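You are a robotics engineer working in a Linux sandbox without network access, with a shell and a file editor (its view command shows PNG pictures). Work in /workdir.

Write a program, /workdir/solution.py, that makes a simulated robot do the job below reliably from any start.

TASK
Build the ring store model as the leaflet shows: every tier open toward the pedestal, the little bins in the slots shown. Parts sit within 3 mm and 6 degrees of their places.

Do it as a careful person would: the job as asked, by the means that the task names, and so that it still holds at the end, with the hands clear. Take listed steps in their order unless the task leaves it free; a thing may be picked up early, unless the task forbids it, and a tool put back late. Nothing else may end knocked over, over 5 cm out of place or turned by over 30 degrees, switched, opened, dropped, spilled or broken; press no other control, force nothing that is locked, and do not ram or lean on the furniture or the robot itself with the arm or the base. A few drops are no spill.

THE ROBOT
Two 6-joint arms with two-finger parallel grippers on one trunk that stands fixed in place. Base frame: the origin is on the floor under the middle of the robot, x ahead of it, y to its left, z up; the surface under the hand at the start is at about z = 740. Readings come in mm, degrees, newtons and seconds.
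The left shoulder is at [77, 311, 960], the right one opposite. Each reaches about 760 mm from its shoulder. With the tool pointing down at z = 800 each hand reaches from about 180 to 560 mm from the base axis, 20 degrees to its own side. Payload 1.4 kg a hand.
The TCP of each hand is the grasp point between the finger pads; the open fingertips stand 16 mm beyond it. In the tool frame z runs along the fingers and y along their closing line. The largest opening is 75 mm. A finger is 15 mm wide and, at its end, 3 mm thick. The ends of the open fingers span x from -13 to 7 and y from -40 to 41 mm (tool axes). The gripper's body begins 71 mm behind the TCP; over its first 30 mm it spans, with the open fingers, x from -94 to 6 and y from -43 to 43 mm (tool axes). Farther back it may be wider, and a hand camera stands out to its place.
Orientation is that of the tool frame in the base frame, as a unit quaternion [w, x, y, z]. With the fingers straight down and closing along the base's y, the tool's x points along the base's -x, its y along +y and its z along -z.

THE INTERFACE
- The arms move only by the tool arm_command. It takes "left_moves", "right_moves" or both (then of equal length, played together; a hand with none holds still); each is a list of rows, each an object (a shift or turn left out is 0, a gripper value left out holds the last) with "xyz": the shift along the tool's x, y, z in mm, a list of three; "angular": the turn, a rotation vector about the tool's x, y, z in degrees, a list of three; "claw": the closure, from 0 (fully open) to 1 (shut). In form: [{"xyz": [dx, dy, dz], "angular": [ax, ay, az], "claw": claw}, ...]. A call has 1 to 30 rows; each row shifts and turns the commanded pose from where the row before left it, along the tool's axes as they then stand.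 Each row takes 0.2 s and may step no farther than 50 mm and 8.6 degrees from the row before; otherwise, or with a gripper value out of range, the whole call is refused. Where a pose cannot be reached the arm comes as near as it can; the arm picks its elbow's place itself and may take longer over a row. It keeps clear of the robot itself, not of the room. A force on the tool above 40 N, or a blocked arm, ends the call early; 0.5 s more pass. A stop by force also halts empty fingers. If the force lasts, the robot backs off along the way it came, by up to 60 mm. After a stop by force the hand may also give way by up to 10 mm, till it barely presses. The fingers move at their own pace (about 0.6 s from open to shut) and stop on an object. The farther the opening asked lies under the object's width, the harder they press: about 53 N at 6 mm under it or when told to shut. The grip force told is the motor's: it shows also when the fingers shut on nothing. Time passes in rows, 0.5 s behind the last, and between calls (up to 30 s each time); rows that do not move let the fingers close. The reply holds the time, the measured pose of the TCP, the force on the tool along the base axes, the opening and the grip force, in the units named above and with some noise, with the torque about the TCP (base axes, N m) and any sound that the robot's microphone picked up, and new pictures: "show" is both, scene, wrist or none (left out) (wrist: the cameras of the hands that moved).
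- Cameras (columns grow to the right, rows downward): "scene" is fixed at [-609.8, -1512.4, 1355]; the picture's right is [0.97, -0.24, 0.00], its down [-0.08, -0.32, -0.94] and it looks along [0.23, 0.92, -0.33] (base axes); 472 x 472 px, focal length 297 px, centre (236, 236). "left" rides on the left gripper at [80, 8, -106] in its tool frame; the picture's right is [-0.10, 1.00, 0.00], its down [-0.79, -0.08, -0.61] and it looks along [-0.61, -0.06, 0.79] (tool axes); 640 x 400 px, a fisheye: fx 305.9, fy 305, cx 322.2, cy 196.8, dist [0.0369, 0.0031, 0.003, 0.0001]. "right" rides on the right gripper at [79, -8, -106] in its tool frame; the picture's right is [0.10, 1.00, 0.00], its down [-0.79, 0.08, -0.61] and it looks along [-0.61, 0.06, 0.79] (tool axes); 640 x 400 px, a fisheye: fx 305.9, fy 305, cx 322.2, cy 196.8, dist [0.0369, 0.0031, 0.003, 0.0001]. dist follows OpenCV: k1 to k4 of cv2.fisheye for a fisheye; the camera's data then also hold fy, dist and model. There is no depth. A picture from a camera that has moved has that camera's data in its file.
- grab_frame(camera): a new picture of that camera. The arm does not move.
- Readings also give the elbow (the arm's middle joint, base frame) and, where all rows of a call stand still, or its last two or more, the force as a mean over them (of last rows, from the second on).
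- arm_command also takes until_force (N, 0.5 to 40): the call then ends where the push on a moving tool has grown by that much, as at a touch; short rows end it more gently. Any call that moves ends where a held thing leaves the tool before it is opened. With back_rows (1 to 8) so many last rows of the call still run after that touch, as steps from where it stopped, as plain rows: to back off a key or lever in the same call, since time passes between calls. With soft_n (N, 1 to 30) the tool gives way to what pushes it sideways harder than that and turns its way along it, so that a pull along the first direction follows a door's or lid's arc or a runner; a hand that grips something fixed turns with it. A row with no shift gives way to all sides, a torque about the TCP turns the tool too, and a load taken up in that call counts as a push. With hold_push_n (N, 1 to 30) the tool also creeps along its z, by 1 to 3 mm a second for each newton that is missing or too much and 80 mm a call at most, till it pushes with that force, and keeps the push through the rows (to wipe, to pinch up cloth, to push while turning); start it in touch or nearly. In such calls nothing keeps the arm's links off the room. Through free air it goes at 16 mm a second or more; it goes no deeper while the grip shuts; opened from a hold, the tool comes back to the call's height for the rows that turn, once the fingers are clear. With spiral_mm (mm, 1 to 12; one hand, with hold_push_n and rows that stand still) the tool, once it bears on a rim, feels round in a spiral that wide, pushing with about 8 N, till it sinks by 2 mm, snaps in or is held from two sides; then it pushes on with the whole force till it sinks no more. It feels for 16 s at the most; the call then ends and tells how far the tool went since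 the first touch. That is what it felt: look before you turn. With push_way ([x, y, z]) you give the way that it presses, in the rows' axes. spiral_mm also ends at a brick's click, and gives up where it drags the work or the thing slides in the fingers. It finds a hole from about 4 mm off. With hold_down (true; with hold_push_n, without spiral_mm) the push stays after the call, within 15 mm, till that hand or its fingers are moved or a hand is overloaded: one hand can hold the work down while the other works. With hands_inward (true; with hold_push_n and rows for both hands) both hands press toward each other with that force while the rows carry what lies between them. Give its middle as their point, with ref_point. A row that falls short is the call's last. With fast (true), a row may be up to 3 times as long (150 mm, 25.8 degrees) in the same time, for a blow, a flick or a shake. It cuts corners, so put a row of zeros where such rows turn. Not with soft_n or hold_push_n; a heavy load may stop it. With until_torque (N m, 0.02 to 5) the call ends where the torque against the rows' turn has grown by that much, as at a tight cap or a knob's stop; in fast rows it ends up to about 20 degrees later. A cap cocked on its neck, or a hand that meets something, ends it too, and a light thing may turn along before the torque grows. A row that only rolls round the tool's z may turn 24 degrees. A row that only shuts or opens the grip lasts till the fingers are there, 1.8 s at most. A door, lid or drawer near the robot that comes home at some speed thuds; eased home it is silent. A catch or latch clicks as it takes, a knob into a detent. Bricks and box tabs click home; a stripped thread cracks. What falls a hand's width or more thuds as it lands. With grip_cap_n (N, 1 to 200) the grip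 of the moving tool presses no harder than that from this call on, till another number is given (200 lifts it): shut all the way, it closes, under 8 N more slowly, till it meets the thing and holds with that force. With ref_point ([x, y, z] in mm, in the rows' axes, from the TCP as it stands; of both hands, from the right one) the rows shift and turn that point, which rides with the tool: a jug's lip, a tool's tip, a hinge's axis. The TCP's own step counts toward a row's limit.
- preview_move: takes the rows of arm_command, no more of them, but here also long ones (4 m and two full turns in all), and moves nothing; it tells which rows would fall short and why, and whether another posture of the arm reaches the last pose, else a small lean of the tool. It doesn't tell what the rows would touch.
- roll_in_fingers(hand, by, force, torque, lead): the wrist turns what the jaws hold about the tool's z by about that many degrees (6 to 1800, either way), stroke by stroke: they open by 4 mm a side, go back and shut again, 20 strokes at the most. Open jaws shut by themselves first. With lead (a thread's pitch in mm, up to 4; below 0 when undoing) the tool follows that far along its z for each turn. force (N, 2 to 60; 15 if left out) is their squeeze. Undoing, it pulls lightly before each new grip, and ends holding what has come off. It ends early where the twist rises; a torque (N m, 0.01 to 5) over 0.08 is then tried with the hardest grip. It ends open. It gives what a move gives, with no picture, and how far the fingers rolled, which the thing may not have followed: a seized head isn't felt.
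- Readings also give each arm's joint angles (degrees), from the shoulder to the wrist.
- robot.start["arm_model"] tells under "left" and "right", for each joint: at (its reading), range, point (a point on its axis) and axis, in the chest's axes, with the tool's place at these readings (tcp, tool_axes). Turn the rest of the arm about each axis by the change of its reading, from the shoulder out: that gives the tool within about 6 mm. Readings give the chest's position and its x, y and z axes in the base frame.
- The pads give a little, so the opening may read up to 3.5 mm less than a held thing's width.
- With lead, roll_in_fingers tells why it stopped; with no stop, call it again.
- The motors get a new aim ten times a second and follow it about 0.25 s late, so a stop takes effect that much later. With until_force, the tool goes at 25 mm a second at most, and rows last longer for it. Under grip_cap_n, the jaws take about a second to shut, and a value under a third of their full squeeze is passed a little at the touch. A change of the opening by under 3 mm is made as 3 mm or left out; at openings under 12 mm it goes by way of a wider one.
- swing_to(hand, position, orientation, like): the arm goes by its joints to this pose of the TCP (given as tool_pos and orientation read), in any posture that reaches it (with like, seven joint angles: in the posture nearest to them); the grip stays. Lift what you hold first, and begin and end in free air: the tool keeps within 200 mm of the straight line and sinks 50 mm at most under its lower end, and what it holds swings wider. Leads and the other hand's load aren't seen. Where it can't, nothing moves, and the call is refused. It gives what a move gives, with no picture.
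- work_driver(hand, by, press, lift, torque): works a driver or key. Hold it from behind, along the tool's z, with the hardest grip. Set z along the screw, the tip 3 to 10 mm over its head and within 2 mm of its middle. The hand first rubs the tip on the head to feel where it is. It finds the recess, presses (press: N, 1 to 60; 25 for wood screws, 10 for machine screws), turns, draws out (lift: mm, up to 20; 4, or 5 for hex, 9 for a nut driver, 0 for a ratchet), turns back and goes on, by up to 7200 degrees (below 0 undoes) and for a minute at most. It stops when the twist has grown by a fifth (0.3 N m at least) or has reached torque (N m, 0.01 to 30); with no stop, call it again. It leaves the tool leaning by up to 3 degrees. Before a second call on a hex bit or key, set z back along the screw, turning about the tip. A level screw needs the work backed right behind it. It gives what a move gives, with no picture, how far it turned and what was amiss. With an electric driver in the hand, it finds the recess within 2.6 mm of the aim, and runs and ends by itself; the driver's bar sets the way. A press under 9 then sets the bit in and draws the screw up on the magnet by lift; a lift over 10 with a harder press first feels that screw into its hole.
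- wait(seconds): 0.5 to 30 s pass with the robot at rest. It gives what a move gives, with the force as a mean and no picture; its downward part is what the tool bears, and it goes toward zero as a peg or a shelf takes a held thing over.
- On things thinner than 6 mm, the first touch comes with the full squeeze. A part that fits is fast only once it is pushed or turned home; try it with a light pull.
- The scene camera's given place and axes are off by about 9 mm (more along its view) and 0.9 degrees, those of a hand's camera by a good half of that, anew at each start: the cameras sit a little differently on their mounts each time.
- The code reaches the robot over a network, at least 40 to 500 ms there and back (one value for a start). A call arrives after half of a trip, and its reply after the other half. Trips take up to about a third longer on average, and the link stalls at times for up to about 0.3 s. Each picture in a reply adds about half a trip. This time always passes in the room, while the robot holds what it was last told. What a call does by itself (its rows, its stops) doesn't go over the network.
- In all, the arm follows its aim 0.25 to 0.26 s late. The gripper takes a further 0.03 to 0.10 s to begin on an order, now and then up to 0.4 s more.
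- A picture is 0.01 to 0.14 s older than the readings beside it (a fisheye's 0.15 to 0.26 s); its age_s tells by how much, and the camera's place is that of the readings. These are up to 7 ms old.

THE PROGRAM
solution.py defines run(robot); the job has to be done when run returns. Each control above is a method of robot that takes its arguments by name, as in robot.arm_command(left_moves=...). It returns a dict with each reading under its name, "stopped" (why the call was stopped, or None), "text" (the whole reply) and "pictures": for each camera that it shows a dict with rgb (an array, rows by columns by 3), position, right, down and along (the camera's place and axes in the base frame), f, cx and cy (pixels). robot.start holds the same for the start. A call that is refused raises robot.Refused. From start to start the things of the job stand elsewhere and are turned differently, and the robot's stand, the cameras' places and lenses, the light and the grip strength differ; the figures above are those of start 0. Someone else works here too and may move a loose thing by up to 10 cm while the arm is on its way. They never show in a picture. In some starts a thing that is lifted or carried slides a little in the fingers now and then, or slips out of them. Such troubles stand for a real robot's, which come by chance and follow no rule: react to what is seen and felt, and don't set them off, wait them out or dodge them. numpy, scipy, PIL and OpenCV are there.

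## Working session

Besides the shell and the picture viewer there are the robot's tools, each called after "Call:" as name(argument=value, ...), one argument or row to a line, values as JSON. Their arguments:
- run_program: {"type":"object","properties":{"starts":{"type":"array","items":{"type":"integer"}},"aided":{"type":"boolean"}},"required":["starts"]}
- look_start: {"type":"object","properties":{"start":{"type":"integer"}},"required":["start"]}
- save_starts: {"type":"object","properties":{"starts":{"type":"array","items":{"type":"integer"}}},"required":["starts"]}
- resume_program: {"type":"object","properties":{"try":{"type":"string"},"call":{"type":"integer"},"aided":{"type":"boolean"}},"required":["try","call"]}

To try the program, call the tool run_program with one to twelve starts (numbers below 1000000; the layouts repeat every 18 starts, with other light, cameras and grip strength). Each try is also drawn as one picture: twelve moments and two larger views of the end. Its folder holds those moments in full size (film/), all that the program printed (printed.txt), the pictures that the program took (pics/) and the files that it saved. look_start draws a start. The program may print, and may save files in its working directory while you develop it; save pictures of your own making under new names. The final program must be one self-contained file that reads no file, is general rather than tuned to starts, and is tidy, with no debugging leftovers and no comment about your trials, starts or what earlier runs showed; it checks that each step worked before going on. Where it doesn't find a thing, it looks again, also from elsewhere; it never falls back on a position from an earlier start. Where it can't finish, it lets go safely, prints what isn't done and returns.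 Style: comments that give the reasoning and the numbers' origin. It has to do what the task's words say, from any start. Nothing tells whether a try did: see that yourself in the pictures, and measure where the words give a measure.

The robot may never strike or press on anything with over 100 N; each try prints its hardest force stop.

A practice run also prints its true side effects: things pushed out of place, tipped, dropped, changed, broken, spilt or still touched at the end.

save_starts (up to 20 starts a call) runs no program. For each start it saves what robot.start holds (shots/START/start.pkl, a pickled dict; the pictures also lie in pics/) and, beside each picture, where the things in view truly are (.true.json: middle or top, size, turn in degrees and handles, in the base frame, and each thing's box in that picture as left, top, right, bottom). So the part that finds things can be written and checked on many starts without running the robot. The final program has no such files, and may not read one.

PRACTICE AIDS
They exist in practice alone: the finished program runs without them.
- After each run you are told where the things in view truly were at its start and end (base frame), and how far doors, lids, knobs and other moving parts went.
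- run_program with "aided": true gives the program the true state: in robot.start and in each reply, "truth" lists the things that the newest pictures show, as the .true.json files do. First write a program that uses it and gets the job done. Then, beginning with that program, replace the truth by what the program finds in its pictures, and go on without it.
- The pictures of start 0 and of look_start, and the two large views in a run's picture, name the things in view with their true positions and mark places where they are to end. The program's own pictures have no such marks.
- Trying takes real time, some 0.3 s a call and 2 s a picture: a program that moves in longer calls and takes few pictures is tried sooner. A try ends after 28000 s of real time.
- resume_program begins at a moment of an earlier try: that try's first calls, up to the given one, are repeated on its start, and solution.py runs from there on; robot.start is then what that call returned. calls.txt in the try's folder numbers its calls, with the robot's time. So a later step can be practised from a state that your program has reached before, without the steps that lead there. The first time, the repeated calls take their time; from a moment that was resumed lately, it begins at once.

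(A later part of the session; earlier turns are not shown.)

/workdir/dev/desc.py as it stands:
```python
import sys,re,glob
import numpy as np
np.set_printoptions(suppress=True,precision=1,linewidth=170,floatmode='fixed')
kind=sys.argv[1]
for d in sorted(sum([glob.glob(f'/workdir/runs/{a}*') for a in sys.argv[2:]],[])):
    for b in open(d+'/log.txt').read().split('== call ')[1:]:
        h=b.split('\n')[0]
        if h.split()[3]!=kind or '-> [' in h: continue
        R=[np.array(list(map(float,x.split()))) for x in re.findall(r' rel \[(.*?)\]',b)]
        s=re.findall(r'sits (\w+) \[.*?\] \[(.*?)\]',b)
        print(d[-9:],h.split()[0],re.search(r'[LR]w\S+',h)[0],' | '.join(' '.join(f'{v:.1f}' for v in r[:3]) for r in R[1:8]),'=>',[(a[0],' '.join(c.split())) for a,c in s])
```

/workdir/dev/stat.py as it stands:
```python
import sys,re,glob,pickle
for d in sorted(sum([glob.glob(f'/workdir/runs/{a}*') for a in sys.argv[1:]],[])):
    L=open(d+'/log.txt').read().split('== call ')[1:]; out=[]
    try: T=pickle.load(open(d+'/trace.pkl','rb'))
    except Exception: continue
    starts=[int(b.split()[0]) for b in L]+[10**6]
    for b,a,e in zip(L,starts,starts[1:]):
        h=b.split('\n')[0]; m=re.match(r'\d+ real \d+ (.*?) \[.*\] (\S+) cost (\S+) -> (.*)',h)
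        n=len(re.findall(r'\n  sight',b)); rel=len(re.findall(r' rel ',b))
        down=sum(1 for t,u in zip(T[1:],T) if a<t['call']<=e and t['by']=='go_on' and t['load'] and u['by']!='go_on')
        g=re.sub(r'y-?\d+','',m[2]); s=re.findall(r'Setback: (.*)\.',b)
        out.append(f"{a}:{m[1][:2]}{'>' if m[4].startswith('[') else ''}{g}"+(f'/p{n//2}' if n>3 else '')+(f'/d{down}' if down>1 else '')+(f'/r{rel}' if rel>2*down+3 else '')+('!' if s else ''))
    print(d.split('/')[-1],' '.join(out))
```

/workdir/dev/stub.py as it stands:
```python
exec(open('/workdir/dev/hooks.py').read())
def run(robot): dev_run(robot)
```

Call:
run_program(
  starts=[32,18],
)

```text
start 32: the program ran to its end; ended at 1458 s after 476 calls; force stops 0; side effects: none; picture: runs/033_start32/film.png
truly, at the start (base frame, mm): model base middle [423.0, 3.0, 751.0], turned -97.0 degrees; rack tier middle [230.0, 236.0, 762.0], turned -10.0 degrees; rack tier middle [241.0, 322.0, 762.0], turned -76.0 degrees; rack tier middle [415.0, 515.0, 762.0], turned -87.0 degrees; model bin middle [415.0, -216.0, 755.0], turned -77.0 degrees; model bin middle [233.0, -213.0, 755.0], turned -87.0 degrees; rack tier middle [225.0, 451.0, 762.0], turned -1.0 degrees; rack tier middle [355.0, 232.0, 762.0], turned -92.0 degrees; rack tier middle [309.0, 479.0, 762.0], turned -9.0 degrees; model bin middle [422.0, -330.0, 755.0], turned -67.0 degrees; model bin middle [340.0, -336.0, 755.0], turned 169.0 degrees; rack tier middle [235.0, 50.0, 762.0], turned -126.0 degrees; rack tier middle [450.0, 227.0, 762.0], turned -110.0 degrees; rack tier middle [462.0, 339.0, 762.0], turned -70.0 degrees; model bin middle [551.0, -217.0, 755.0], turned -98.0 degrees; model bin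 middle [339.0, -234.0, 755.0], turned 141.0 degrees
truly, at the end (base frame, mm): model base middle [423.0, 3.0, 751.0], turned -97.0 degrees; rack tier middle [457.0, -83.0, 854.0], turned -132.0 degrees; rack tier middle [476.0, 78.0, 854.0], turned -62.0 degrees; rack tier middle [476.0, 78.0, 776.0], turned -62.0 degrees; model bin middle [488.0, -4.0, 811.0], turned -97.0 degrees; model bin middle [473.0, 77.0, 850.0], turned -62.0 degrees; rack tier middle [492.0, -5.0, 854.0], turned -97.0 degrees; rack tier middle [492.0, -5.0, 776.0], turned -97.0 degrees; rack tier middle [492.0, -5.0, 815.0], turned -97.0 degrees; model bin middle [453.0, -80.0, 811.0], turned -132.0 degrees; model bin middle [454.0, -80.0, 850.0], turned -132.0 degrees; rack tier middle [457.0, -83.0, 815.0], turned -132.0 degrees; rack tier middle [476.0, 78.0, 815.0], turned -62.0 degrees; rack tier middle [457.0, -83.0, 776.0], turned -132.0 degrees; model bin middle [474.0, 77.0, 772.0], turned -63.0 degrees; model bin middle [454.0, -80.0, 772.0], turned 48.0 degrees
Setback: the left arm fell short: stopped in row 7 (left hand): the held thing left the tool; the commanded pose is now the measured one.
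Setback: the tier has slipped out of the fingers.
Setback: a tier is not where it was.
The ring store is built.

start 18: the program ran to its end; ended at 1980 s after 666 calls; force stops 0; side effects: none; picture: runs/033_start18/film.png
truly, at the start (base frame, mm): model base middle [478.0, 46.0, 751.0], turned -88.0 degrees; rack tier middle [290.0, 257.0, 762.0], turned -37.0 degrees; rack tier middle [384.0, 250.0, 762.0], turned 79.0 degrees; rack tier middle [295.0, 474.0, 762.0], turned 49.0 degrees; model bin middle [372.0, -393.0, 755.0], turned 97.0 degrees; model bin middle [334.0, -502.0, 755.0], turned 62.0 degrees; rack tier middle [294.0, 128.0, 762.0], turned -18.0 degrees; rack tier middle [465.0, 392.0, 762.0], turned -52.0 degrees; rack tier middle [331.0, 359.0, 762.0], turned 65.0 degrees; model bin middle [296.0, -402.0, 755.0], turned 144.0 degrees; model bin middle [420.0, -152.0, 755.0], turned -94.0 degrees; rack tier middle [482.0, 266.0, 762.0], turned 157.0 degrees; rack tier middle [683.0, 404.0, 762.0], turned 115.0 degrees; rack tier middle [414.0, 516.0, 762.0], turned 163.0 degrees; model bin middle [310.0, -110.0, 755.0], turned 70.0 degrees; model bin middle [513.0, -181.0, 755.0], turned -66.0 degrees
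truly, at the end (base frame, mm): model base middle [478.0, 46.0, 751.0], turned -88.0 degrees; rack tier middle [519.0, 129.0, 776.0], turned -53.0 degrees; rack tier middle [519.0, 128.0, 815.0], turned -53.0 degrees; model bin middle [521.0, -32.0, 772.0], turned 58.0 degrees; model bin middle [517.0, 124.0, 850.0], turned 126.0 degrees; rack tier middle [525.0, -33.0, 776.0], turned -123.0 degrees; rack tier middle [525.0, -33.0, 815.0], turned -123.0 degrees; model bin middle [545.0, 47.0, 850.0], turned 92.0 degrees; model bin middle [545.0, 50.0, 811.0], turned -87.0 degrees; rack tier middle [519.0, 128.0, 854.0], turned -53.0 degrees; rack tier middle [548.0, 48.0, 854.0], turned -88.0 degrees; rack tier middle [525.0, -34.0, 854.0], turned -123.0 degrees; model bin middle [514.0, 127.0, 772.0], turned 127.0 degrees; model bin middle [523.0, -32.0, 850.0], turned -123.0 degrees; model bin middle [521.0, -31.0, 811.0], turned 58.0 degrees; curved tie beam middle [548.0, 48.0, 880.0], turned -88.0 degrees
Setback: the bin 3 of the right tower does not go home.
Setback: the bin 3 of the right tower does not go home.
The ring store is built.
```

```bash
cd /workdir; cp solution.py dev/good1.py; cp dev/stub.py solution.py
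```

```text
(no output)
```

Call:
run_program(
  starts=[18,19,20,22],
)

```text
start 18: the program ran to its end; ended at 1358 s after 369 calls; force stops 0; side effects: none; picture: runs/034_start18/film.png
truly, at the start (base frame, mm): model base middle [478.0, 46.0, 751.0], turned -88.0 degrees; rack tier middle [290.0, 257.0, 762.0], turned -37.0 degrees; rack tier middle [384.0, 250.0, 762.0], turned 79.0 degrees; rack tier middle [295.0, 474.0, 762.0], turned 49.0 degrees; model bin middle [372.0, -393.0, 755.0], turned 97.0 degrees; model bin middle [334.0, -502.0, 755.0], turned 62.0 degrees; rack tier middle [294.0, 128.0, 762.0], turned -18.0 degrees; rack tier middle [465.0, 392.0, 762.0], turned -52.0 degrees; rack tier middle [331.0, 359.0, 762.0], turned 65.0 degrees; model bin middle [296.0, -402.0, 755.0], turned 144.0 degrees; model bin middle [420.0, -152.0, 755.0], turned -94.0 degrees; rack tier middle [482.0, 266.0, 762.0], turned 157.0 degrees; rack tier middle [683.0, 404.0, 762.0], turned 115.0 degrees; rack tier middle [414.0, 516.0, 762.0], turned 163.0 degrees; model bin middle [310.0, -110.0, 755.0], turned 70.0 degrees; model bin middle [513.0, -181.0, 755.0], turned -66.0 degrees
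truly, at the end (base frame, mm): model base middle [478.0, 46.0, 751.0], turned -88.0 degrees; rack tier middle [269.0, 279.0, 762.0], turned -38.0 degrees; rack tier middle [518.0, 129.0, 815.0], turned -52.0 degrees; model bin middle [334.0, -502.0, 755.0], turned 62.0 degrees; rack tier middle [525.0, -33.0, 776.0], turned -122.0 degrees; model bin middle [521.0, -34.0, 811.0], turned -122.0 degrees; rack tier middle [482.0, 266.0, 762.0], turned 157.0 degrees; rack tier middle [683.0, 404.0, 762.0], turned 115.0 degrees; rack tier middle [525.0, -33.0, 815.0], turned -122.0 degrees; model bin middle [513.0, -181.0, 755.0], turned -66.0 degrees; model bin middle [618.0, -253.0, 755.0], turned 47.0 degrees; curved tie beam middle [567.0, 346.0, 749.0], turned -91.0 degrees; model pedestal middle [548.0, -340.0, 768.0], turned -98.0 degrees; model arm middle [406.0, -279.0, 781.0], turned 43.0 degrees; model sign middle [448.0, -353.0, 764.0], turned 151.0 degrees
Setback: a tier is not where it was.
Setback: a bin is not where it was.
EXC Failed('a bin is nowhere to be found on the table')
calls 369 real 662 missing ['bin 2 of the right tower', 'tier 3 of the left tower', 'tier 3 of the middle tower']

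start 19: the program ran to its end; ended at 2051 s after 592 calls; force stops 0; side effects: none; picture: runs/034_start19/film.png
truly, at the start (base frame, mm): model base middle [495.0, -10.0, 751.0], turned -90.0 degrees; rack tier middle [337.0, 191.0, 762.0], turned 126.0 degrees; rack tier middle [328.0, 293.0, 762.0], turned -73.0 degrees; rack tier middle [381.0, 390.0, 762.0], turned 175.0 degrees; model bin middle [342.0, -428.0, 755.0], turned -167.0 degrees; model bin middle [677.0, -359.0, 755.0], turned 154.0 degrees; rack tier middle [430.0, 229.0, 762.0], turned -109.0 degrees; rack tier middle [711.0, 269.0, 762.0], turned 176.0 degrees; rack tier middle [469.0, 470.0, 762.0], turned -178.0 degrees; model bin middle [395.0, -265.0, 755.0], turned 47.0 degrees; model bin middle [378.0, -361.0, 755.0], turned -99.0 degrees; rack tier middle [526.0, 237.0, 762.0], turned 23.0 degrees; rack tier middle [648.0, 455.0, 762.0], turned -17.0 degrees; rack tier middle [485.0, 350.0, 762.0], turned -82.0 degrees; model bin middle [463.0, -343.0, 755.0], turned -20.0 degrees; model bin middle [322.0, 47.0, 755.0], turned 160.0 degrees
truly, at the end (base frame, mm): model base middle [495.0, -10.0, 751.0], turned -90.0 degrees; rack tier middle [538.0, -91.0, 776.0], turned -125.0 degrees; rack tier middle [538.0, 71.0, 815.0], turned -55.0 degrees; rack tier middle [564.0, -10.0, 815.0], turned -90.0 degrees; model bin middle [561.0, -9.0, 811.0], turned -89.0 degrees; model bin middle [535.0, -89.0, 850.0], turned -125.0 degrees; rack tier middle [538.0, 71.0, 776.0], turned -55.0 degrees; rack tier middle [564.0, -10.0, 854.0], turned -90.0 degrees; rack tier middle [538.0, 71.0, 854.0], turned -55.0 degrees; model bin middle [536.0, -87.0,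 772.0], turned 55.0 degrees; model bin middle [536.0, -88.0, 811.0], turned -124.0 degrees; rack tier middle [538.0, -91.0, 815.0], turned -125.0 degrees; rack tier middle [539.0, -91.0, 854.0], turned -125.0 degrees; rack tier middle [564.0, -10.0, 776.0], turned -90.0 degrees; model bin middle [561.0, -9.0, 850.0], turned -89.0 degrees; model bin middle [536.0, 69.0, 772.0], turned -56.0 degrees
Setback: the tier does not show in the fingers.
Setback: a tier is not where it was.
calls 592 real 970 missing []

start 20: the program ran to its end; ended at 1664 s after 562 calls; force stops 0; side effects: none; picture: runs/034_start20/film.png
truly, at the start (base frame, mm): model base middle [417.0, -162.0, 751.0], turned -179.0 degrees; rack tier middle [228.0, -253.0, 762.0], turned 0.0 degrees; rack tier middle [293.0, 33.0, 762.0], turned -84.0 degrees; rack tier middle [280.0, 345.0, 762.0], turned -128.0 degrees; model bin middle [233.0, -382.0, 755.0], turned 29.0 degrees; model bin middle [510.0, -329.0, 755.0], turned -143.0 degrees; rack tier middle [500.0, 43.0, 762.0], turned -151.0 degrees; rack tier middle [315.0, 151.0, 762.0], turned -102.0 degrees; rack tier middle [304.0, 240.0, 762.0], turned 8.0 degrees; model bin middle [380.0, -632.0, 755.0], turned -157.0 degrees; model bin middle [275.0, -628.0, 755.0], turned -80.0 degrees; rack tier middle [385.0, 19.0, 762.0], turned 15.0 degrees; rack tier middle [434.0, 143.0, 762.0], turned -96.0 degrees; rack tier middle [449.0, 255.0, 762.0], turned 68.0 degrees; model bin middle [511.0, -512.0, 755.0], turned -73.0 degrees; model bin middle [465.0, -604.0, 755.0], turned -128.0 degrees
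truly, at the end (base frame, mm): model base middle [417.0, -162.0, 751.0], turned -179.0 degrees; rack tier middle [499.0, -204.0, 776.0], turned -144.0 degrees; rack tier middle [498.0, -204.0, 815.0], turned -144.0 degrees; rack tier middle [336.0, -206.0, 854.0], turned 146.0 degrees; model bin middle [419.0, -227.0, 850.0], turned 0.0 degrees; model bin middle [496.0, -202.0, 772.0], turned -146.0 degrees; rack tier middle [418.0, -231.0, 815.0], turned -179.0 degrees; rack tier middle [337.0, -206.0, 776.0], turned 146.0 degrees; rack tier middle [498.0, -204.0, 854.0], turned -144.0 degrees; model bin middle [338.0, -202.0, 811.0], turned -34.0 degrees; model bin middle [338.0, -203.0, 772.0], turned -35.0 degrees; rack tier middle [418.0, -231.0, 776.0], turned -179.0 degrees; rack tier middle [336.0, -206.0, 815.0], turned 146.0 degrees; rack tier middle [418.0, -231.0, 854.0], turned -179.0 degrees; model bin middle [416.0, -226.0, 811.0], turned 0.0 degrees; model bin middle [338.0, -202.0, 850.0], turned -35.0 degrees
Setback: the bin 3 of the middle tower does not go home.
calls 562 real 913 missing []

start 22: the program ran to its end; ended at 1216 s after 402 calls; force stops 0; side effects: none; picture: runs/034_start22/film.png
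truly, at the start (base frame, mm): model base middle [441.0, -156.0, 751.0], turned -94.0 degrees; rack tier middle [231.0, -78.0, 762.0], turned 35.0 degrees; rack tier middle [242.0, 159.0, 762.0], turned -133.0 degrees; rack tier middle [228.0, 55.0, 762.0], turned 129.0 degrees; model bin middle [190.0, -680.0, 755.0], turned 5.0 degrees; model bin middle [285.0, -473.0, 755.0], turned 140.0 degrees; rack tier middle [362.0, 54.0, 762.0], turned -80.0 degrees; rack tier middle [247.0, 267.0, 762.0], turned 53.0 degrees; rack tier middle [344.0, 264.0, 762.0], turned 103.0 degrees; model bin middle [253.0, -565.0, 755.0], turned 130.0 degrees; model bin middle [371.0, -539.0, 755.0], turned -22.0 degrees; rack tier middle [348.0, 170.0, 762.0], turned -147.0 degrees; rack tier middle [429.0, 137.0, 762.0], turned -87.0 degrees; rack tier middle [656.0, 127.0, 762.0], turned -47.0 degrees; model bin middle [386.0, -368.0, 755.0], turned -46.0 degrees; model bin middle [463.0, -397.0, 755.0], turned 93.0 degrees
truly, at the end (base frame, mm): model base middle [441.0, -156.0, 751.0], turned -94.0 degrees; rack tier middle [479.0, -240.0, 815.0], turned -129.0 degrees; rack tier middle [479.0, -240.0, 776.0], turned -129.0 degrees; rack tier middle [490.0, -78.0, 815.0], turned -59.0 degrees; model bin middle [505.0, -160.0, 850.0], turned 85.0 degrees; model bin middle [474.0, -238.0, 772.0], turned 49.0 degrees; rack tier middle [490.0, -78.0, 776.0], turned -59.0 degrees; rack tier middle [479.0, -240.0, 854.0], turned -129.0 degrees; rack tier middle [510.0, -161.0, 854.0], turned -94.0 degrees; model bin middle [507.0, -159.0, 811.0], turned -94.0 degrees; model bin middle [475.0, -237.0, 850.0], turned 49.0 degrees; rack tier middle [509.0, -160.0, 815.0],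 turned -94.0 degrees; rack tier middle [510.0, -160.0, 776.0], turned -94.0 degrees; rack tier middle [490.0, -78.0, 854.0], turned -59.0 degrees; model bin middle [487.0, -79.0, 772.0], turned -59.0 degrees; model bin middle [476.0, -238.0, 811.0], turned 51.0 degrees
calls 402 real 659 missing []
```

```bash
cd /workdir; python dev/stat.py 034; grep -n "^== call\|!!\|seek" runs/034_start18/log.txt | sed 's/  */ /g' | cut -c1-150 | tail -22; python dev/desc.py bin 034 | cut -c1-250
```

```text
034_start18 24:tiLw58p20! 31:tiLw58p20 48:tiRw58p30 70:tiLw58p30 92:biRw16p30/d2 114:biLw16p10/d2 133:tiLw44p20 152:ti>Lw58p10 164:tiLw58p35/r6 189:ti>Lw58p10 202:tiLw58p30 223:biRw16p40/d2 245:biRw16p-10/d3!
034_start19 24:pe>Lw31p45 36:tiLw58p25 51:tiLw58p35 72:ti>Lw58p10 86:tiRw58p30 108:biRw16p20/d2 128:biLw16p40 145:tiLw58p25 166:ti>Lw58p10 180:tiRw58p30! 215:ti>Rw39p0 227:ti>Lw58p50 243:tiLw58p40 271:ti>Lw58p10 284:tiRw58p35 303:biRw16p30 325:biRw16p40 341:tiLw58p-10 364:ti>Lw44p35 375:tiLw58p45 400:ti>Lw44p40 415:tiLw58p40 439:biRw16p40 457:biRw16p40/d2 481:bi>Rw56p45 493:biRw16p30/d2 517:beLw9p35 538:siRw60p20 554:peLw31p10 571:fiRw18p10
034_start20 24:ti>Rw44p-20 37:tiRw58p10 61:tiRw58p10 79:tiRw58p0 101:biRw16p10 116:biRw16p10/d3 143:tiRw58p0 160:tiRw44p20 174:tiRw44p40 190:biRw16p10/d2 210:biRw16p10/d6 254:tiRw58p40 271:tiLw44p40 295:ti>Lw58p10 308:tiRw58p20 329:biRw16p10 342:biRw16p10/d2 364:bi>Rw56p-20 377:biRw16p-15/p4/d5/r14! 442:biRw16p5/d2 463:be>Lw9p-10 483:beRw9p10 505:siRw60p-10 520:peRw31p-10 540:fiRw18p0
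034_start22 24:tiRw58p10 39:tiRw58p-10 54:tiRw58p35 69:biRw16p10 85:biRw16p5/d2 104:tiRw44p20 121:tiRw44p-10 137:tiRw58p45 151:biRw16p5/d2 170:biRw16p5 187:tiLw44p45 203:ti>Lw58p10 217:tiRw58p20 235:ti>Lw58p-10 247:tiRw58p20 270:biRw16p15/d2 292:biRw16p5 308:biRw16p15/d2 330:beLw9p40 349:siRw5p20 367:peRw31p10 381:fiRw18p45
2:== call 24 real 107 tier [310. 252. -40.] Lw58y90p20 cost 0.1 -> tier 1 of the left tower 
4:!! Setback: a tier is not where it was.
17: seek tier 31 -> ('tier', array([289., 274., 740., -41.]), 0.51)
18:== call 31 real 136 tier [491. 379. -54.] Lw58y90p20 cost 0.1 -> tier 1 of the left tower 
28:== call 48 real 159 tier [306. 124. -20.] Rw58y90p30 cost 0.2 -> tier 1 of the right tower 
38:== call 70 real 187 tier [315. 470. 47.] Lw58y90p30 cost 0.8 -> tier 1 of the middle tower 
48:== call 92 real 215 bin [ 360. -409. 95.] Rw16y-90p30 cost 1.0 -> bin 1 of the right tower 
61:== call 114 real 242 bin [ 309. -122. 68.] Lw16y-90p10 cost 1.1 -> bin 1 of the left tower 
73:== call 133 real 267 tier [393. 238. 76.] Lw44y0p20 cost 0.8 -> tier 2 of the left tower 
83:== call 152 real 292 tier [439. 497. 161.] Lw58y-90p10 cost 1.5 -> [410. 500. 30.] 
89:== call 164 real 306 tier [407. 498. 30.] Lw58y90p35 cost 0.4 -> tier 2 of the right tower 
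101:== call 189 real 344 tier [345. 351. 63.] Lw58y-90p10 cost 1.7 -> [ 350. 350. -165.] 
107:== call 202 real 359 tier [ 348. 350. -165.] Lw58y90p30 cost 0.7 -> tier 2 of the middle tower 
117:== call 223 real 390 bin [ 419. -168. 83.] Rw16y-90p40 cost 0.8 -> bin 2 of the middle tower 
129:== call 245 real 419 bin [ 284. -415. 141.] Rw16y-90p-10 cost 1.1 -> bin 2 of the right tower 
144:!! Setback: a bin is not where it was.
174: seek bin 369 -> None
187:!! EXC Failed('a bin is nowhere to be found on the table')
188:!! calls 369 real 662 missing ['bin 2 of the right tower', 'tier 3 of the left tower', 'tier 3 of the middle tower']
4_start18 92 Rw16y-90p30 2.5 -1.5 47.7 | 0.2 0.1 46.2 | 1.8 0.6 16.4 | -1.3 0.5 40.2 | 0.6 0.0 22.1 | 1.7 -0.2 0.9 => [('T', '1.6 -0.2 0.9 -0.1')]
4_start18 114 Lw16y-90p10 -0.8 -1.4 43.0 | -3.1 -3.0 21.9 | 0.1 -0.4 44.4 | -0.7 -0.9 17.4 | -0.3 -0.6 0.9 => [('T', '-0.3 -0.4 1.1 -0.1')]
4_start18 223 Rw16y-90p40 1.0 -0.5 46.0 | 1.5 -0.5 17.7 | -0.5 0.7 43.1 | 0.5 0.9 18.1 | 0.8 0.8 0.4 => [('T', '1.5 0.8 0.7 0.9')]
4_start18 245 Rw16y-90p-10 -2.1 -0.0 46.0 | -0.7 -3.8 13.4 | -1.2 1.3 43.4 | -1.8 3.1 20.6 | -0.1 -0.1 44.6 | -1.0 -0.1 17.2 | -0.2 -0.8 3.4 => [('F', '2.2 1. 0.5 0.8')]
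4_start19 108 Rw16y-90p20 2.2 0.8 48.5 | 3.2 0.5 19.4 | 0.8 1.1 46.7 | 1.5 0.7 16.1 | 2.0 0.4 1.7 => [('T', '1.8 0.4 0.9 -1.')]
4_start19 128 Lw16y90p40 -0.5 0.9 42.4 | 0.4 1.1 18.5 | -0.2 0.2 0.7 => [('T', '0.2 0.4 0.8 -1.3')]
4_start19 303 Rw16y-90p30 3.3 -0.6 47.8 | -1.3 1.0 42.7 | 0.3 0.6 18.4 | 0.7 0.8 0.9 => [('T', '0.8 0.4 0.7 0.6')]
4_start19 325 Rw16y-90p40 -0.1 -0.9 48.3 | -0.2 0.8 15.7 | 0.6 0.7 0.6 => [('T', '1.8 -0.4 0.7 0.5')]
4_start19 439 Rw16y-90p40 0.6 -0.8 47.7 | 0.8 -0.4 17.1 | 1.2 -1.0 0.5 => [('T', '1.6 -0.9 0.5 0.6')]
4_start19 457 Rw16y-90p40 -0.8 -2.8 48.1 | 0.5 0.4 42.7 | 0.7 -1.8 18.9 | -1.0 1.6 42.1 | -0.1 1.3 19.1 | 0.4 0.2 0.8 => [('T', '0.5 -0.2 0.6 0.5')]
4_start19 493 Rw16y-90p30 1.9 -0.6 46.7 | 3.1 -0.6 17.5 | -2.0 -0.1 41.3 | -0.9 -0.2 19.0 | -0.5 1.1 0.9 => [('T', '-0.6 0.6 0.3 -0.')]
4_start20 101 Rw16y-90p10 -1.2 0.5 42.5 | 0.2 0.1 16.3 | -0.4 0.0 1.2 => [('T', '-1. 0.3 1. -1.2')]
4_start20 116 Rw16y-90p10 0.5 -0.7 43.3 | 0.9 0.2 15.2 | 1.8 1.7 1.0 | 1.2 -0.1 42.9 | 1.6 -0.9 16.6 | 0.8 -0.0 43.3 | 1.3 0.6 16.3 => [('T', '1. 1.4 1.4 -1.')]
4_start20 190 Rw16y-90p10 0.4 -1.1 45.0 | 1.7 -1.1 15.8 | 0.2 -0.3 42.6 | 0.4 -0.7 16.1 | 1.6 -0.1 0.6 => [('T', '1.2 0.1 1.1 -0.3')]
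4_start20 210 Rw16y-90p10 -0.2 -1.1 42.9 | -0.5 -2.4 16.8 | 0.7 1.6 44.6 | 1.6 1.3 17.5 | -0.3 -1.3 43.8 | 1.7 -1.0 16.5 | 0.3 -0.5 43.3 => [('T', '1.4 0.4 1.3 -0.4')]
4_start20 329 Rw16y-90p10 -0.1 -0.2 41.8 | 0.9 -0.9 15.7 | 1.6 0.3 0.2 => [('T', '1.1 0.6 1.4 -1.')]
4_start20 342 Rw16y-90p10 -0.1 -0.6 43.1 | 1.3 -1.2 19.6 | -0.6 0.8 44.5 | 0.0 0.4 17.3 | -1.9 1.2 0.7 => [('T', '-1.5 1.7 0.9 -0.7')]
4_start20 377 Rw16y-90p-15 -1.3 1.4 41.8 | -1.7 2.3 18.0 | 0.5 -0.3 43.3 | -0.2 0.0 15.8 | -0.4 0.6 2.6 | -2.7 4.9 68.5 | 0.5 0.0 43.2 => [('F', '0.6 0.2 3.1 0.'), ('F', '1.3 -0.7 3. 0.2'), ('F', '-0.2 -1.7 3.1 -0.3')]
4_start20 442 Rw16y90p5 1.6 0.4 46.2 | 1.9 1.1 15.8 | 0.4 0.2 45.2 | -0.6 -0.4 14.7 | 0.4 -0.1 1.1 => [('T', '1.4 -0.4 0.9 -1.1')]
4_start22 69 Rw16y-90p10 -1.0 -3.9 46.1 | 0.2 0.6 42.6 | 0.3 -0.9 17.7 | 0.3 -1.0 0.7 => [('T', '0.3 -0.6 1.3 -0.6')]
4_start22 85 Rw16y-90p5 1.6 -1.2 45.2 | 1.8 -1.2 16.3 | -0.1 -0.2 43.5 | -0.1 0.1 15.9 | -0.7 0.4 0.9 => [('T', '-1.3 0.8 0.8 -1.3')]
4_start22 151 Rw16y-90p5 1.8 -0.7 44.8 | 1.8 -0.4 17.4 | -0.6 -0.6 44.0 | -0.3 -0.7 16.3 | -0.7 0.0 0.6 => [('T', '-0.2 -0.5 1.3 -0.5')]
4_start22 170 Rw16y90p5 -0.8 0.1 41.9 | -1.1 1.0 18.0 | -1.3 1.0 0.3 => [('T', '-1.6 1. 0.8 -0.5')]
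4_start22 270 Rw16y-90p15 -1.4 -0.4 41.0 | -1.4 -1.3 18.8 | -0.6 1.0 40.2 | -0.4 -0.3 20.2 | 0.5 -1.0 2.5 => [('T', '0.4 0.7 1.6 -0.2')]
4_start22 292 Rw16y90p5 -0.2 0.6 42.5 | 0.1 -1.2 17.4 | 0.3 -1.5 0.5 => [('T', '0.4 -1.5 0.5 -1.9')]
4_start22 308 Rw16y-90p15 -0.6 -2.1 43.7 | 0.0 -2.7 17.6 | -0.3 0.2 43.3 | 0.5 0.9 18.2 | 0.6 0.7 0.5 => [('T', '0.3 1.1 0.8 -0.4')]
```

```bash
cd /workdir && wc -l src/*.py && cat src/60_task.py
```

```text
   202 src/10_geom.py
   164 src/20_models.py
   187 src/30_vision.py
   260 src/40_arm.py
   293 src/50_find.py
   371 src/55_plan.py
   475 src/60_task.py
  1952 total


# ---------------------------------------------------------------------------
# The job
# ---------------------------------------------------------------------------

# Hand poses as arguments of polar(). Between them, the two arms' survey poses show all of the table
# that is in reach, and they vary each joint enough to tell its errors from the others'.
PARK = (-50, 300, 1000, 0, 0)
SURVEY = np.array([(-50, 300, 930, 0, 35), (0, 240, 930, 0, 0), (50, 280, 930, 0, -10), (62, 400, 930, 5, -40),
          (48, 450, 900, 5, -70), (38, 480, 940, 15, 0), (30, 440, 900, 0, 65), (15, 390, 940, 5, 20),
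          (0, 500, 950, 20, 10), (-22, 420, 940, 8, 40)])
SURVEY_CHANGES = np.array([(0, 0, 0, 0, 0), (6, -30, 35, 0, -20), (-6, -15, 20, 5, 20)])      # for further rounds
TABLE_LOW, TABLE_HIGH = (170, -760), (820, 650)

# For each kind: the squeeze (N) that holds it unharmed, the height over its seat at which it is lined up
# without touching anything, and the height at which it has to be in line: there its pegs take hold.
Handling = namedtuple("Handling", "squeeze clear catch")
HANDLING = {"tier": Handling(20, 11, 4), "bin": Handling(8, 44, 16), "beam": Handling(25, 14, 4),
            "sign": Handling(15, 11, 4), "pedestal": Handling(15, 14, 7), "figure": Handling(15, 13, 6)}
PLAY = 1.2          # mm that a part may be out of line and still slide home
PLACED = 2.4        # mm that a bin may stand aside: the task allows 3, the rest is for the measurement's error
ASTRAY = 4.0        # a part that is down and reads less far aside than this is held in its place by its pegs
PRESS = 3.5         # mm commanded past a seat; the arm gives 1.3 N a mm, so this presses with about 5 N
SLIDE = 20.0        # mm that a part may slide down in the fingers before it leaves them
SEATED = 2.6        # a part that is home reads under 2 mm high all round, one that rests on a peg 3.5 mm or more
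CLOSE = 1.3         # a close picture must match this many times better than a distant one


def feet_of(kind):
    return SHAPES[kind].corners[SHAPES[kind].corners[:, 2] < 0.1]


class Offset:
    """How far a part is off a goal: the mean `shift` and `height` of its underside, and the most of either."""

    def __init__(self, kind, goal, pose):
        E = inverse(goal) @ pose
        E = E @ rot(2, wrap(yaw_of(E), SYMMETRY.get(kind, 360)) - yaw_of(E))
        moved = apply(E, feet_of(kind)) - feet_of(kind)
        self.shift, self.height = goal[:2, :2] @ moved[:, :2].mean(0), moved[:, 2].mean()
        self.aside, self.highest = np.linalg.norm(moved[:, :2], axis=1).max(), moved[:, 2].max()
        self.distance, self.turn = np.linalg.norm(self.shift), np.linalg.norm(to_vector(E)[3:])


class Fitting:
    """Sets a held part into its place. Each picture shows both it and the model, so the arm's errors cancel."""

    def __init__(self, builder, arm, place):
        self.builder, self.arm, self.place, self.site = builder, arm, place, np.eye(4)
        self.kind, self.handling = arm.load.kind, HANDLING[arm.load.kind]
        self.measure(builder.hover(arm, place @ inverse(arm.held), min(self.handling.clear + 20, 50) + SLIDE))

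    def goal(self, aside, height):
        return shift(*aside, height) @ self.site @ self.place

    def measure(self, picture):
        builder, arm = self.builder, self.arm
        builder.check_grip(arm)
        if not builder.sight_load(picture, builder.items(arm.load, move=self.site)):
            raise Setback(f"the {self.kind} does not show in the fingers")
        self.site = builder.sight_site(picture, self.place, [(arm.load.shape, picture.hand @ arm.held)], self.site)
        return Offset(self.kind, self.site @ self.place, picture.hand @ arm.held)

    def line_up(self, hand, rise, within):
        self.arm.line_up(hand, rise, within, apply(self.arm.held, feet_of(self.kind)))
        return self.measure(self.arm.command([self.arm.aim], look=True))

    def onto_pegs(self):
        """Pegs do not guide a part that is out of line, so it only goes down when the picture says that it will fit."""
        arm, (_, clear, catch) = self.arm, self.handling
        misses = waits = 0
        for attempt in range(40):
            # In case the pictures mislead, each miss moves the aim on along a sunflower's spiral.
            aside = 0.5 * np.sqrt(misses) * rot(2, 137.5 * misses)[:2, 0]
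            q = arm.sunk(arm.joints_for(self.goal(aside, catch) @ inverse(arm.held)), catch - clear)
            off = self.line_up(arm.hand_at(q), 14 if attempt else 20, 0.8 * PLAY)
            landing = arm.hand_at(arm.sunk(arm.links, off.height - catch)) @ arm.held
            if Offset(self.kind, self.goal(aside, catch), landing).aside > PLAY * (1.1 + waits / 6):
                waits += 1
                continue
            off = self.measure(arm.sink(off.height + PRESS, look=True))
            if off.highest > SEATED and off.aside < 2 * PLAY:       # in line, but friction has taken up the press
                off = self.measure(arm.sink(min(off.height, 4) + PRESS / 2, look=True))
            if off.highest < SEATED and off.aside < ASTRAY:
                return True
            misses, waits = misses + 1, 0
            arm.follow([arm.sunk(arm.links, off.height - clear - 10)], 4)
        return False

    def into_tier(self):
        """A bin comes straight down between the posts; it is checked while its rim is still above them."""
        arm, (_, clear, catch) = self.arm, self.handling
        aside = np.zeros(2)
        for attempt in range(12):
            above = self.line_up(self.goal(aside, clear) @ inverse(arm.held), 14, PLAY)
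            if np.linalg.norm(above.shift - aside) > 2 * PLAY * (1 + attempt / 6):
                continue
            off = self.measure(arm.lower(above.height - catch, look=True))
            aside += 0.6 * (above.shift - off.shift - aside)        # the next try allows for its drift on the way down
            if off.distance < PLAY * (1.3 + attempt / 8):
                # A pressed bin jumps aside when let go. With its rim past the posts' tops, 8 mm up, it can drop.
                off = self.measure(arm.lower(off.height + 0.5, look=True))
                if off.highest < 6 and off.distance < PLACED:
                    return True
            arm.lift(clear + 10 - off.height)
        return False


@contextmanager
def mending(*worse):
    """Reports a setback, and goes on after the block."""
    try:
        yield
    except (Setback, *worse) as setback:
        print(f"Setback: {setback}.")


class Builder:
    """Builds the model; `things` is all that is known to be on the table, the base first."""

    def __init__(self, robot):
        self.arms = [Arm(robot, name) for name in SIDES]
        self.things, self.steps = [], []
        self.base = self.planner = None

    def items(self, *but, move=np.eye(4)):
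        return [(thing.shape, move @ thing.pose) for thing in self.things if thing not in but]

    # --- Moving about ---

    def travel(self, arm, q, **options):
        """Takes an arm, with what it holds, to these joint readings; the other one first gets out of the way."""
        for other in self.arms:
            if other is not arm:
                self.park(other)
        return self.go(arm, q, **options)

    def go(self, arm, q, opening=None, look=False):
        balls = hand_balls(round(arm.width if opening is None else opening))
        if arm.load:
            points = arm.load.shape.points[::len(arm.load.shape.points) // 60]
            points = apply(arm.held, np.vstack([points, points - SLIDE / 2 * UP]))
            balls = np.vstack([balls, np.c_[points, np.full((len(points), 2), 3)]])
        room = Room([thing for thing in self.things if thing is not arm.load])
        return arm.follow(route(arm, q, balls, room), opening=opening, look=look)

    def park(self, arm):
        q = arm.joints_for(polar(arm.side, *PARK))
        if np.abs(arm.q - q).max() > 10:
            self.go(arm, q)

    def hover(self, arm, hand, height, **options):
        """Goes to a height over a hand pose and takes a picture."""
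        return self.travel(arm, arm.column(hand, height, 4)[-1], look=True, **options)

    # --- Looking ---

    def look_round(self, change):
        pictures = []
        for arm in self.arms:
            for pose in SURVEY + change:
                with mending():
                    pictures.append(arm.follow([arm.joints_for(polar(arm.side, *pose))], look=True))
            arm.follow([arm.joints_for(polar(arm.side, *PARK))])
        return pictures

    def survey(self):
        """Calibrates the arms on the base, reads the bin plan and finds the parts."""
        for arm in self.arms:
            arm.swing(arm.joints_for(polar(arm.side, *PARK)))
        pictures, sightings = [], []
        for change in SURVEY_CHANGES:
            new = self.look_round(change)
            pictures += new
            fingers = min(calibrate_eye(arm, [p for p in pictures if p.arm is arm]) for arm in self.arms)
            sightings += filter(None, map(sight_base, new))
            plan = read_bin_plan(sightings)
            if fingers > 0.5 and plan is not None and all(sum(s.picture.arm is arm for s in sightings) > 1 for arm in self.arms):
                break
        else:
            raise Failed("the cameras do not show the base with its bin plan")
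        self.base = Thing("base", levelled(max(sightings, key=lambda s: s.count).pose, PLATE_Z), sightings)
        self.things.append(self.base)
        calibrate(self.arms, self.things, pictures)
        self.steps = leaflet_steps(plan)
        places = sum(self.steps, [])
        y = self.base.pose[1, 3]
        self.things += find(["leaflet"], 1, pictures, self.things, (540, y - 120), (900, y + 120))
        # The coloured parts come first: once known, they cannot be taken for grey ones.
        needed = {kind: sum(place.kind == kind for place in places)
                  for kind in ("bin", "beam", "figure", "tier", "sign", "pedestal")}
        for kind, count in needed.items():
            self.things += find([kind], count, pictures, self.things, TABLE_LOW, TABLE_HIGH)
        calibrate(self.arms, self.things, pictures)
        self.planner = Planner(self.arms, self.things, [Thing(p.kind, self.base.pose @ p.pose) for p in places])
        for kind, count in needed.items():
            while sum(thing.part == kind for thing in self.things) < count and self.seek(kind):
                pass

    def pictures_of(self, point, count, **options):
        pictures = []
        for arm, q in self.planner.views(point, count, **options):
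            with mending():
                pictures.append(self.travel(arm, q, opening=OPEN, look=True))
        return pictures

    def seek(self, part, near=None):
        """Looks for one more part, standing or fallen: round a point if one is given, then all over the table."""
        points = [(point, 2) for point in grid((300, -600), (660, 600), 170, TABLE_Z)]
        if near is not None:
            points = [(np.r_[near[:2], TABLE_Z], 4)] + sorted(points, key=lambda p: np.linalg.norm(p[0] - near))

        def best(pictures, point, reach):
            found = pictures and find(KINDS[part], 1, pictures, self.things, point[:2] - reach, point[:2] + reach,
                                      (TABLE_Z, PLATE_Z))
            return found[0] if found else None

        for point, count in points:
            pictures = self.pictures_of(point, count)
            thing = best(pictures, point, 160)
            # A fallen part is easily taken for one that lies another way, so it must show from several sides.
            if thing and (len(thing.sightings) < 3 or thing.match < CLOSE * LOOKS[thing.kind].least):
                point = thing.pose[:3, 3]
                thing = best(pictures + self.pictures_of(point, 3, distance=130), point, 50)
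            if thing and len(thing.sightings) > 1 and thing.match > CLOSE * LOOKS[thing.kind].least:
                self.things.append(thing)
                return thing
        return None

    def seek_base(self):
        """Looks for the base again; whatever stands on it has moved along."""
        built = [thing for thing in self.things if thing.place]
        items = [(thing.shape, inverse(self.base.pose) @ thing.pose) for thing in built]
        sightings = [sight_base(picture, items) for picture in self.pictures_of(self.base.pose[:3, 3], 4, distance=230)]
        if best := max(filter(None, sightings), key=lambda sighting: sighting.count, default=None):
            move = levelled(best.pose, PLATE_Z) @ inverse(self.base.pose)
            for thing in [self.base] + built + self.planner.model:
                thing.pose = move @ thing.pose
        self.base.lost = False

    def sight(self, picture, thing, off):
        """Corrects a loose thing's pose from a close picture, if that shows it within `off` mm of where it was."""
        turns = (0, 180) if thing.kind == "tier" and off > 5 else (0,)
        sightings = [Sighting(picture, thing.kind, thing.pose @ rot(2, turn), self.items(thing), off) for turn in turns]
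        best = max(sightings, key=lambda sighting: sighting.match)
        if best.match < CLOSE * LOOKS[thing.kind].least:
            return False
        thing.pose = best.pose
        if best is not sightings[0]:
            raise Setback("a tier stands the other way round")
        return True

    def expect(self, picture, thing, off):
        thing.lost = not self.sight(picture, thing, off)
        if thing.lost:
            raise Setback(f"a {thing.part} is not where it was")

    def sight_load(self, picture, others):
        """Corrects the held part's pose in the hand, where it may have slid. Returns whether it shows."""
        arm, hand = picture.arm, picture.hand
        kind, shape, least = arm.load.kind, arm.load.shape, LOOKS[arm.load.kind].least

        def fitted(pose, trust):
            pose = track(picture, [(shape, pose)], others, hand, (2, 1, 2, 0.7, 2, 0.7), (3, 2, 2)).move @ pose
            return trust * match(picture, kind, pose, others), pose

        fits = [fitted(hand @ arm.held, 1.05)]
        for z, x in product((0, SLIDE / 2, SLIDE), (0, SLIDE / 2, -SLIDE / 2)):
            pose = hand @ shift(x, 0, z) @ arm.held
            move = search(picture, [(shape, pose)], others, hand, (6, 2, 6, 0, 9, 0), (1, 1, 1, 1, 1.5, 1))[0]
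            fits.append(fitted(move @ pose, 0.9 if x or z else 1))
            best, pose = max(fits, key=lambda fit: fit[0])
            if best > CLOSE * least:
                break
        if best > least:
            arm.held = inverse(hand) @ pose
        return best > least

    def sight_site(self, picture, goal, others, site=np.eye(4)):
        """How the model as built so far lies in this picture, as a move from where it is thought to be."""
        def built(move):
            return [(thing.shape, move @ thing.pose) for thing in self.things if thing.place or thing is self.base]

        fits = []
        for span in (6, 15):
            spans, steps = (span, span, 2 * (span // 3), 0, 0, 0), (1.2, 1.2, 2, 1, 1, 1)
            move = search(picture, built(site), others, site @ goal, spans, steps)[0] @ site
            move = track(picture, built(move), others, move @ goal, (3, 3, 3, 0.5, 0.5, 0.5), (4, 3, 2)).move @ move
            fits.append((Edges(picture, built(move), others).match("grey"), move))
            if fits[-1][0] > 0.45:
                break
        # Right fits match by 0.43 or more, those that are far off by under 0.2.
        best, move = max(fits, key=lambda fit: fit[0])
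        if best < 0.33:
            self.base.lost = True
            raise Setback("the model does not show where it was")
        return move

    # --- Picking and placing ---

    def pick(self, arm, thing, grasp):
        for attempt in range(4):
            self.expect(self.hover(arm, thing.pose @ grasp.pick, HOVER, opening=grasp.entry), thing, 8)
            goal = thing.pose @ grasp.pick
            arm.line_up(raised(goal, LOW_HOVER), HOVER - LOW_HOVER, 1.5)
            picture = arm.lower((arm.hand - goal)[2, 3], look=True)
            self.sight(picture, thing, 4)       # from down here, a neighbour may hide the part
            if np.linalg.norm((inverse(thing.pose @ grasp.pick) @ picture.hand)[:3, 3]) < 4 + attempt / 2:
                break
        else:
            raise Setback(f"the fingers do not get round the {thing.part}")
        arm.grip(grasp.aim, grip_cap_n=HANDLING[thing.part].squeeze)
        # The pads give by up to 3.5 mm; a bin's walls meet tapered fingers wider apart the less deep they stand.
        if abs(arm.width - grasp.width) > (4.2 if thing.kind == thing.part and not grasp.aim else 7):
            arm.grip(grasp.entry)
            raise Setback(f"the fingers did not get hold of the {thing.part}")
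        # Closing fingers centre the part between them, and turn it into line.
        arm.load, arm.grasp = thing, grasp
        arm.held = inverse(picture.hand) @ thing.pose @ grasp.pick @ inverse(grasp.hand)
        arm.held[1, 3] = inverse(grasp.hand)[1, 3]
        arm.lift(25)
        self.check_grip(arm)

    def check_grip(self, arm):
        """Fingers that have got to their aim are empty."""
        if abs(arm.width - arm.grasp.aim) < 1.3:
            thing, arm.load = arm.load, None
            thing.pose, thing.lost = levelled(arm.hand @ arm.held, TABLE_Z), True
            raise Setback(f"the {thing.part} has slipped out of the fingers")

    def release(self, arm):
        """Lets go, and looks at the part from above."""
        # With the press taken off the shoulder, the hand does not drop when the fingers open.
        arm.command([arm.aim - SHOULDER * (arm.aim - arm.q - arm.sag)])
        arm.load.pose, arm.load = arm.hand @ arm.held, None
        arm.grip(arm.grasp.entry)
        return arm.lift(45, look=True)

    def set_down(self, arm, spot):
        thing = arm.load
        picture = self.hover(arm, spot @ inverse(arm.held), 30 + SLIDE)
        self.check_grip(arm)
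        self.sight_load(picture, self.items(thing))
        arm.line_up(raised(spot, 10) @ inverse(arm.held), 30, 3)
        arm.lower((arm.hand @ arm.held - spot)[2, 3] + PRESS)
        picture = self.release(arm)
        thing.pose = levelled(thing.pose, TABLE_Z)
        self.expect(picture, thing, 7)

    def sits(self, picture, thing, goal, site):
        """Whether a part that has been let go sits in its place; if it does not, its pose is corrected."""
        site = self.sight_site(picture, goal, [thing.item], site)
        sighting = Sighting(picture, thing.kind, site @ goal, self.items(thing, move=site), 5)
        thing.lost = sighting.match < LOOKS[thing.kind].least
        if thing.lost:
            raise Setback(f"the {thing.kind} is not where it was put")
        off = Offset(thing.kind, site @ goal, sighting.pose)
        # From up here, heights are less sure than with the part in the fingers.
        good = off.highest < SEATED + 0.6 and off.turn < 4 and off.distance < (PLACED if thing.kind == "bin" else ASTRAY)
        thing.pose = goal if good else inverse(site) @ sighting.pose
        return good

    def carry(self, move):
        arm, thing = move.arm, move.thing
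        turn = RESTS[thing.kind].pose @ inverse(RESTS[move.kind].pose)
        self.pick(arm, thing, move.grasp)
        arm.held, arm.origin, thing.kind = arm.held @ turn, thing.pose @ turn, move.kind
        if move.place is None:
            thing.failed, thing.moves = [], thing.moves + 1
            return self.set_down(arm, move.goal)
        for _ in range(3):
            fitting = Fitting(self, arm, move.goal)
            if not (fitting.into_tier() if thing.kind == "bin" else fitting.onto_pegs()):
                break
            if self.sits(self.release(arm), thing, move.goal, fitting.site):
                thing.place = move.place
                return
            self.pick(arm, thing, move.grasp)
        raise Setback(f"the {move.place} does not go home")

    def empty(self, arm):
        """Takes a hand clear, and sets down on the table what it holds."""
        for _ in range(4):
            with mending():
                arm.lift(HOVER / 2)
                if self.base.lost:
                    self.seek_base()
                if arm.load:
                    self.check_grip(arm)
                    self.set_down(arm, self.planner.refuge(arm))
                return
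        raise Failed(f"the {arm.name} hand does not get clear")

    def attempt(self, move):
        """Carries out a move. After a setback the hand is empty again and all is where it is thought to be."""
        with mending():
            return self.carry(move)
        move.thing.failed.append((move.arm, move.grasp))
        # A thing that keeps going wrong may not be what it seemed.
        move.thing.lost |= len(move.thing.failed) % 2 == 0
        self.empty(move.arm)
        self.find_lost()

    def find_lost(self):
        for thing in [thing for thing in self.things if thing.lost]:
            self.things.remove(thing)
            found = self.seek(thing.part, thing.pose[:3, 3])
            if not found:
                raise Failed(f"a {thing.part} is nowhere to be found on the table")
            if found.kind == thing.kind and gap(found.pose, thing.pose) < 10:
                found.failed = thing.failed

    def missing(self, places):
        return [place for place in places if not any(thing.place == place.name for thing in self.things)]

    def next_move(self, part, places):
        """A fallen part is stood up at once, before the growing model can get in the way."""
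        loose = [thing for thing in self.things if thing.loose]
        for thing in loose:
            if thing.kind != thing.part and (move := self.planner.righting(thing)).cost < np.inf:
                return move
        standing = [thing for thing in loose if thing.kind == part]
        goals = {place.name: self.base.pose @ place.pose for place in places}
        if standing and (move := self.planner.building(standing, goals)).cost < np.inf:
            return move
        raise Failed(f"neither hand can take a {part} and set it in")

    def build(self):
        for _ in range(6):
            if move := self.planner.rescue():
                self.attempt(move)
            else:
                break
        for step in filter(None, self.steps):
            part = step[0].kind
            for _ in range(12 + 4 * len(step)):
                if not self.missing(step):
                    break
                if not any(thing.loose and thing.part == part for thing in self.things) and not self.seek(part):
                    raise Failed(f"a {part} is nowhere to be found on the table")
                self.attempt(self.next_move(part, self.missing(step)))
            if self.missing(step):
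                raise Failed(f"a {part} could not be set in")
        for arm in self.arms:
            self.park(arm)

    def let_go(self):
        """Leaves the hands empty and clear; a part that has no better place is lowered till it touches."""
        for arm in self.arms:
            with mending(Failed):
                self.empty(arm)
            with mending():
                if arm.load:
                    arm.follow(arm.column(arm.hand, TABLE_Z - (arm.hand @ arm.held)[2, 3], 8)[1:], 8, until_force=12)
            with mending():
                if arm.load:
                    self.release(arm)
                self.park(arm)


def run(robot):
    builder = Builder(robot)
    try:
        builder.survey()
        builder.build()
    except (Failed, Setback, robot.Refused) as trouble:
        print(f"Stopped: {trouble}.")
        with mending(robot.Refused):
            builder.let_go()
    missing = [place.name for step in builder.steps for place in builder.missing(step)]
    if builder.steps and not missing:
        print("The ring store is built.")
    else:
        print(f"Not done: {', '.join(missing) or 'the whole model'}.")
```

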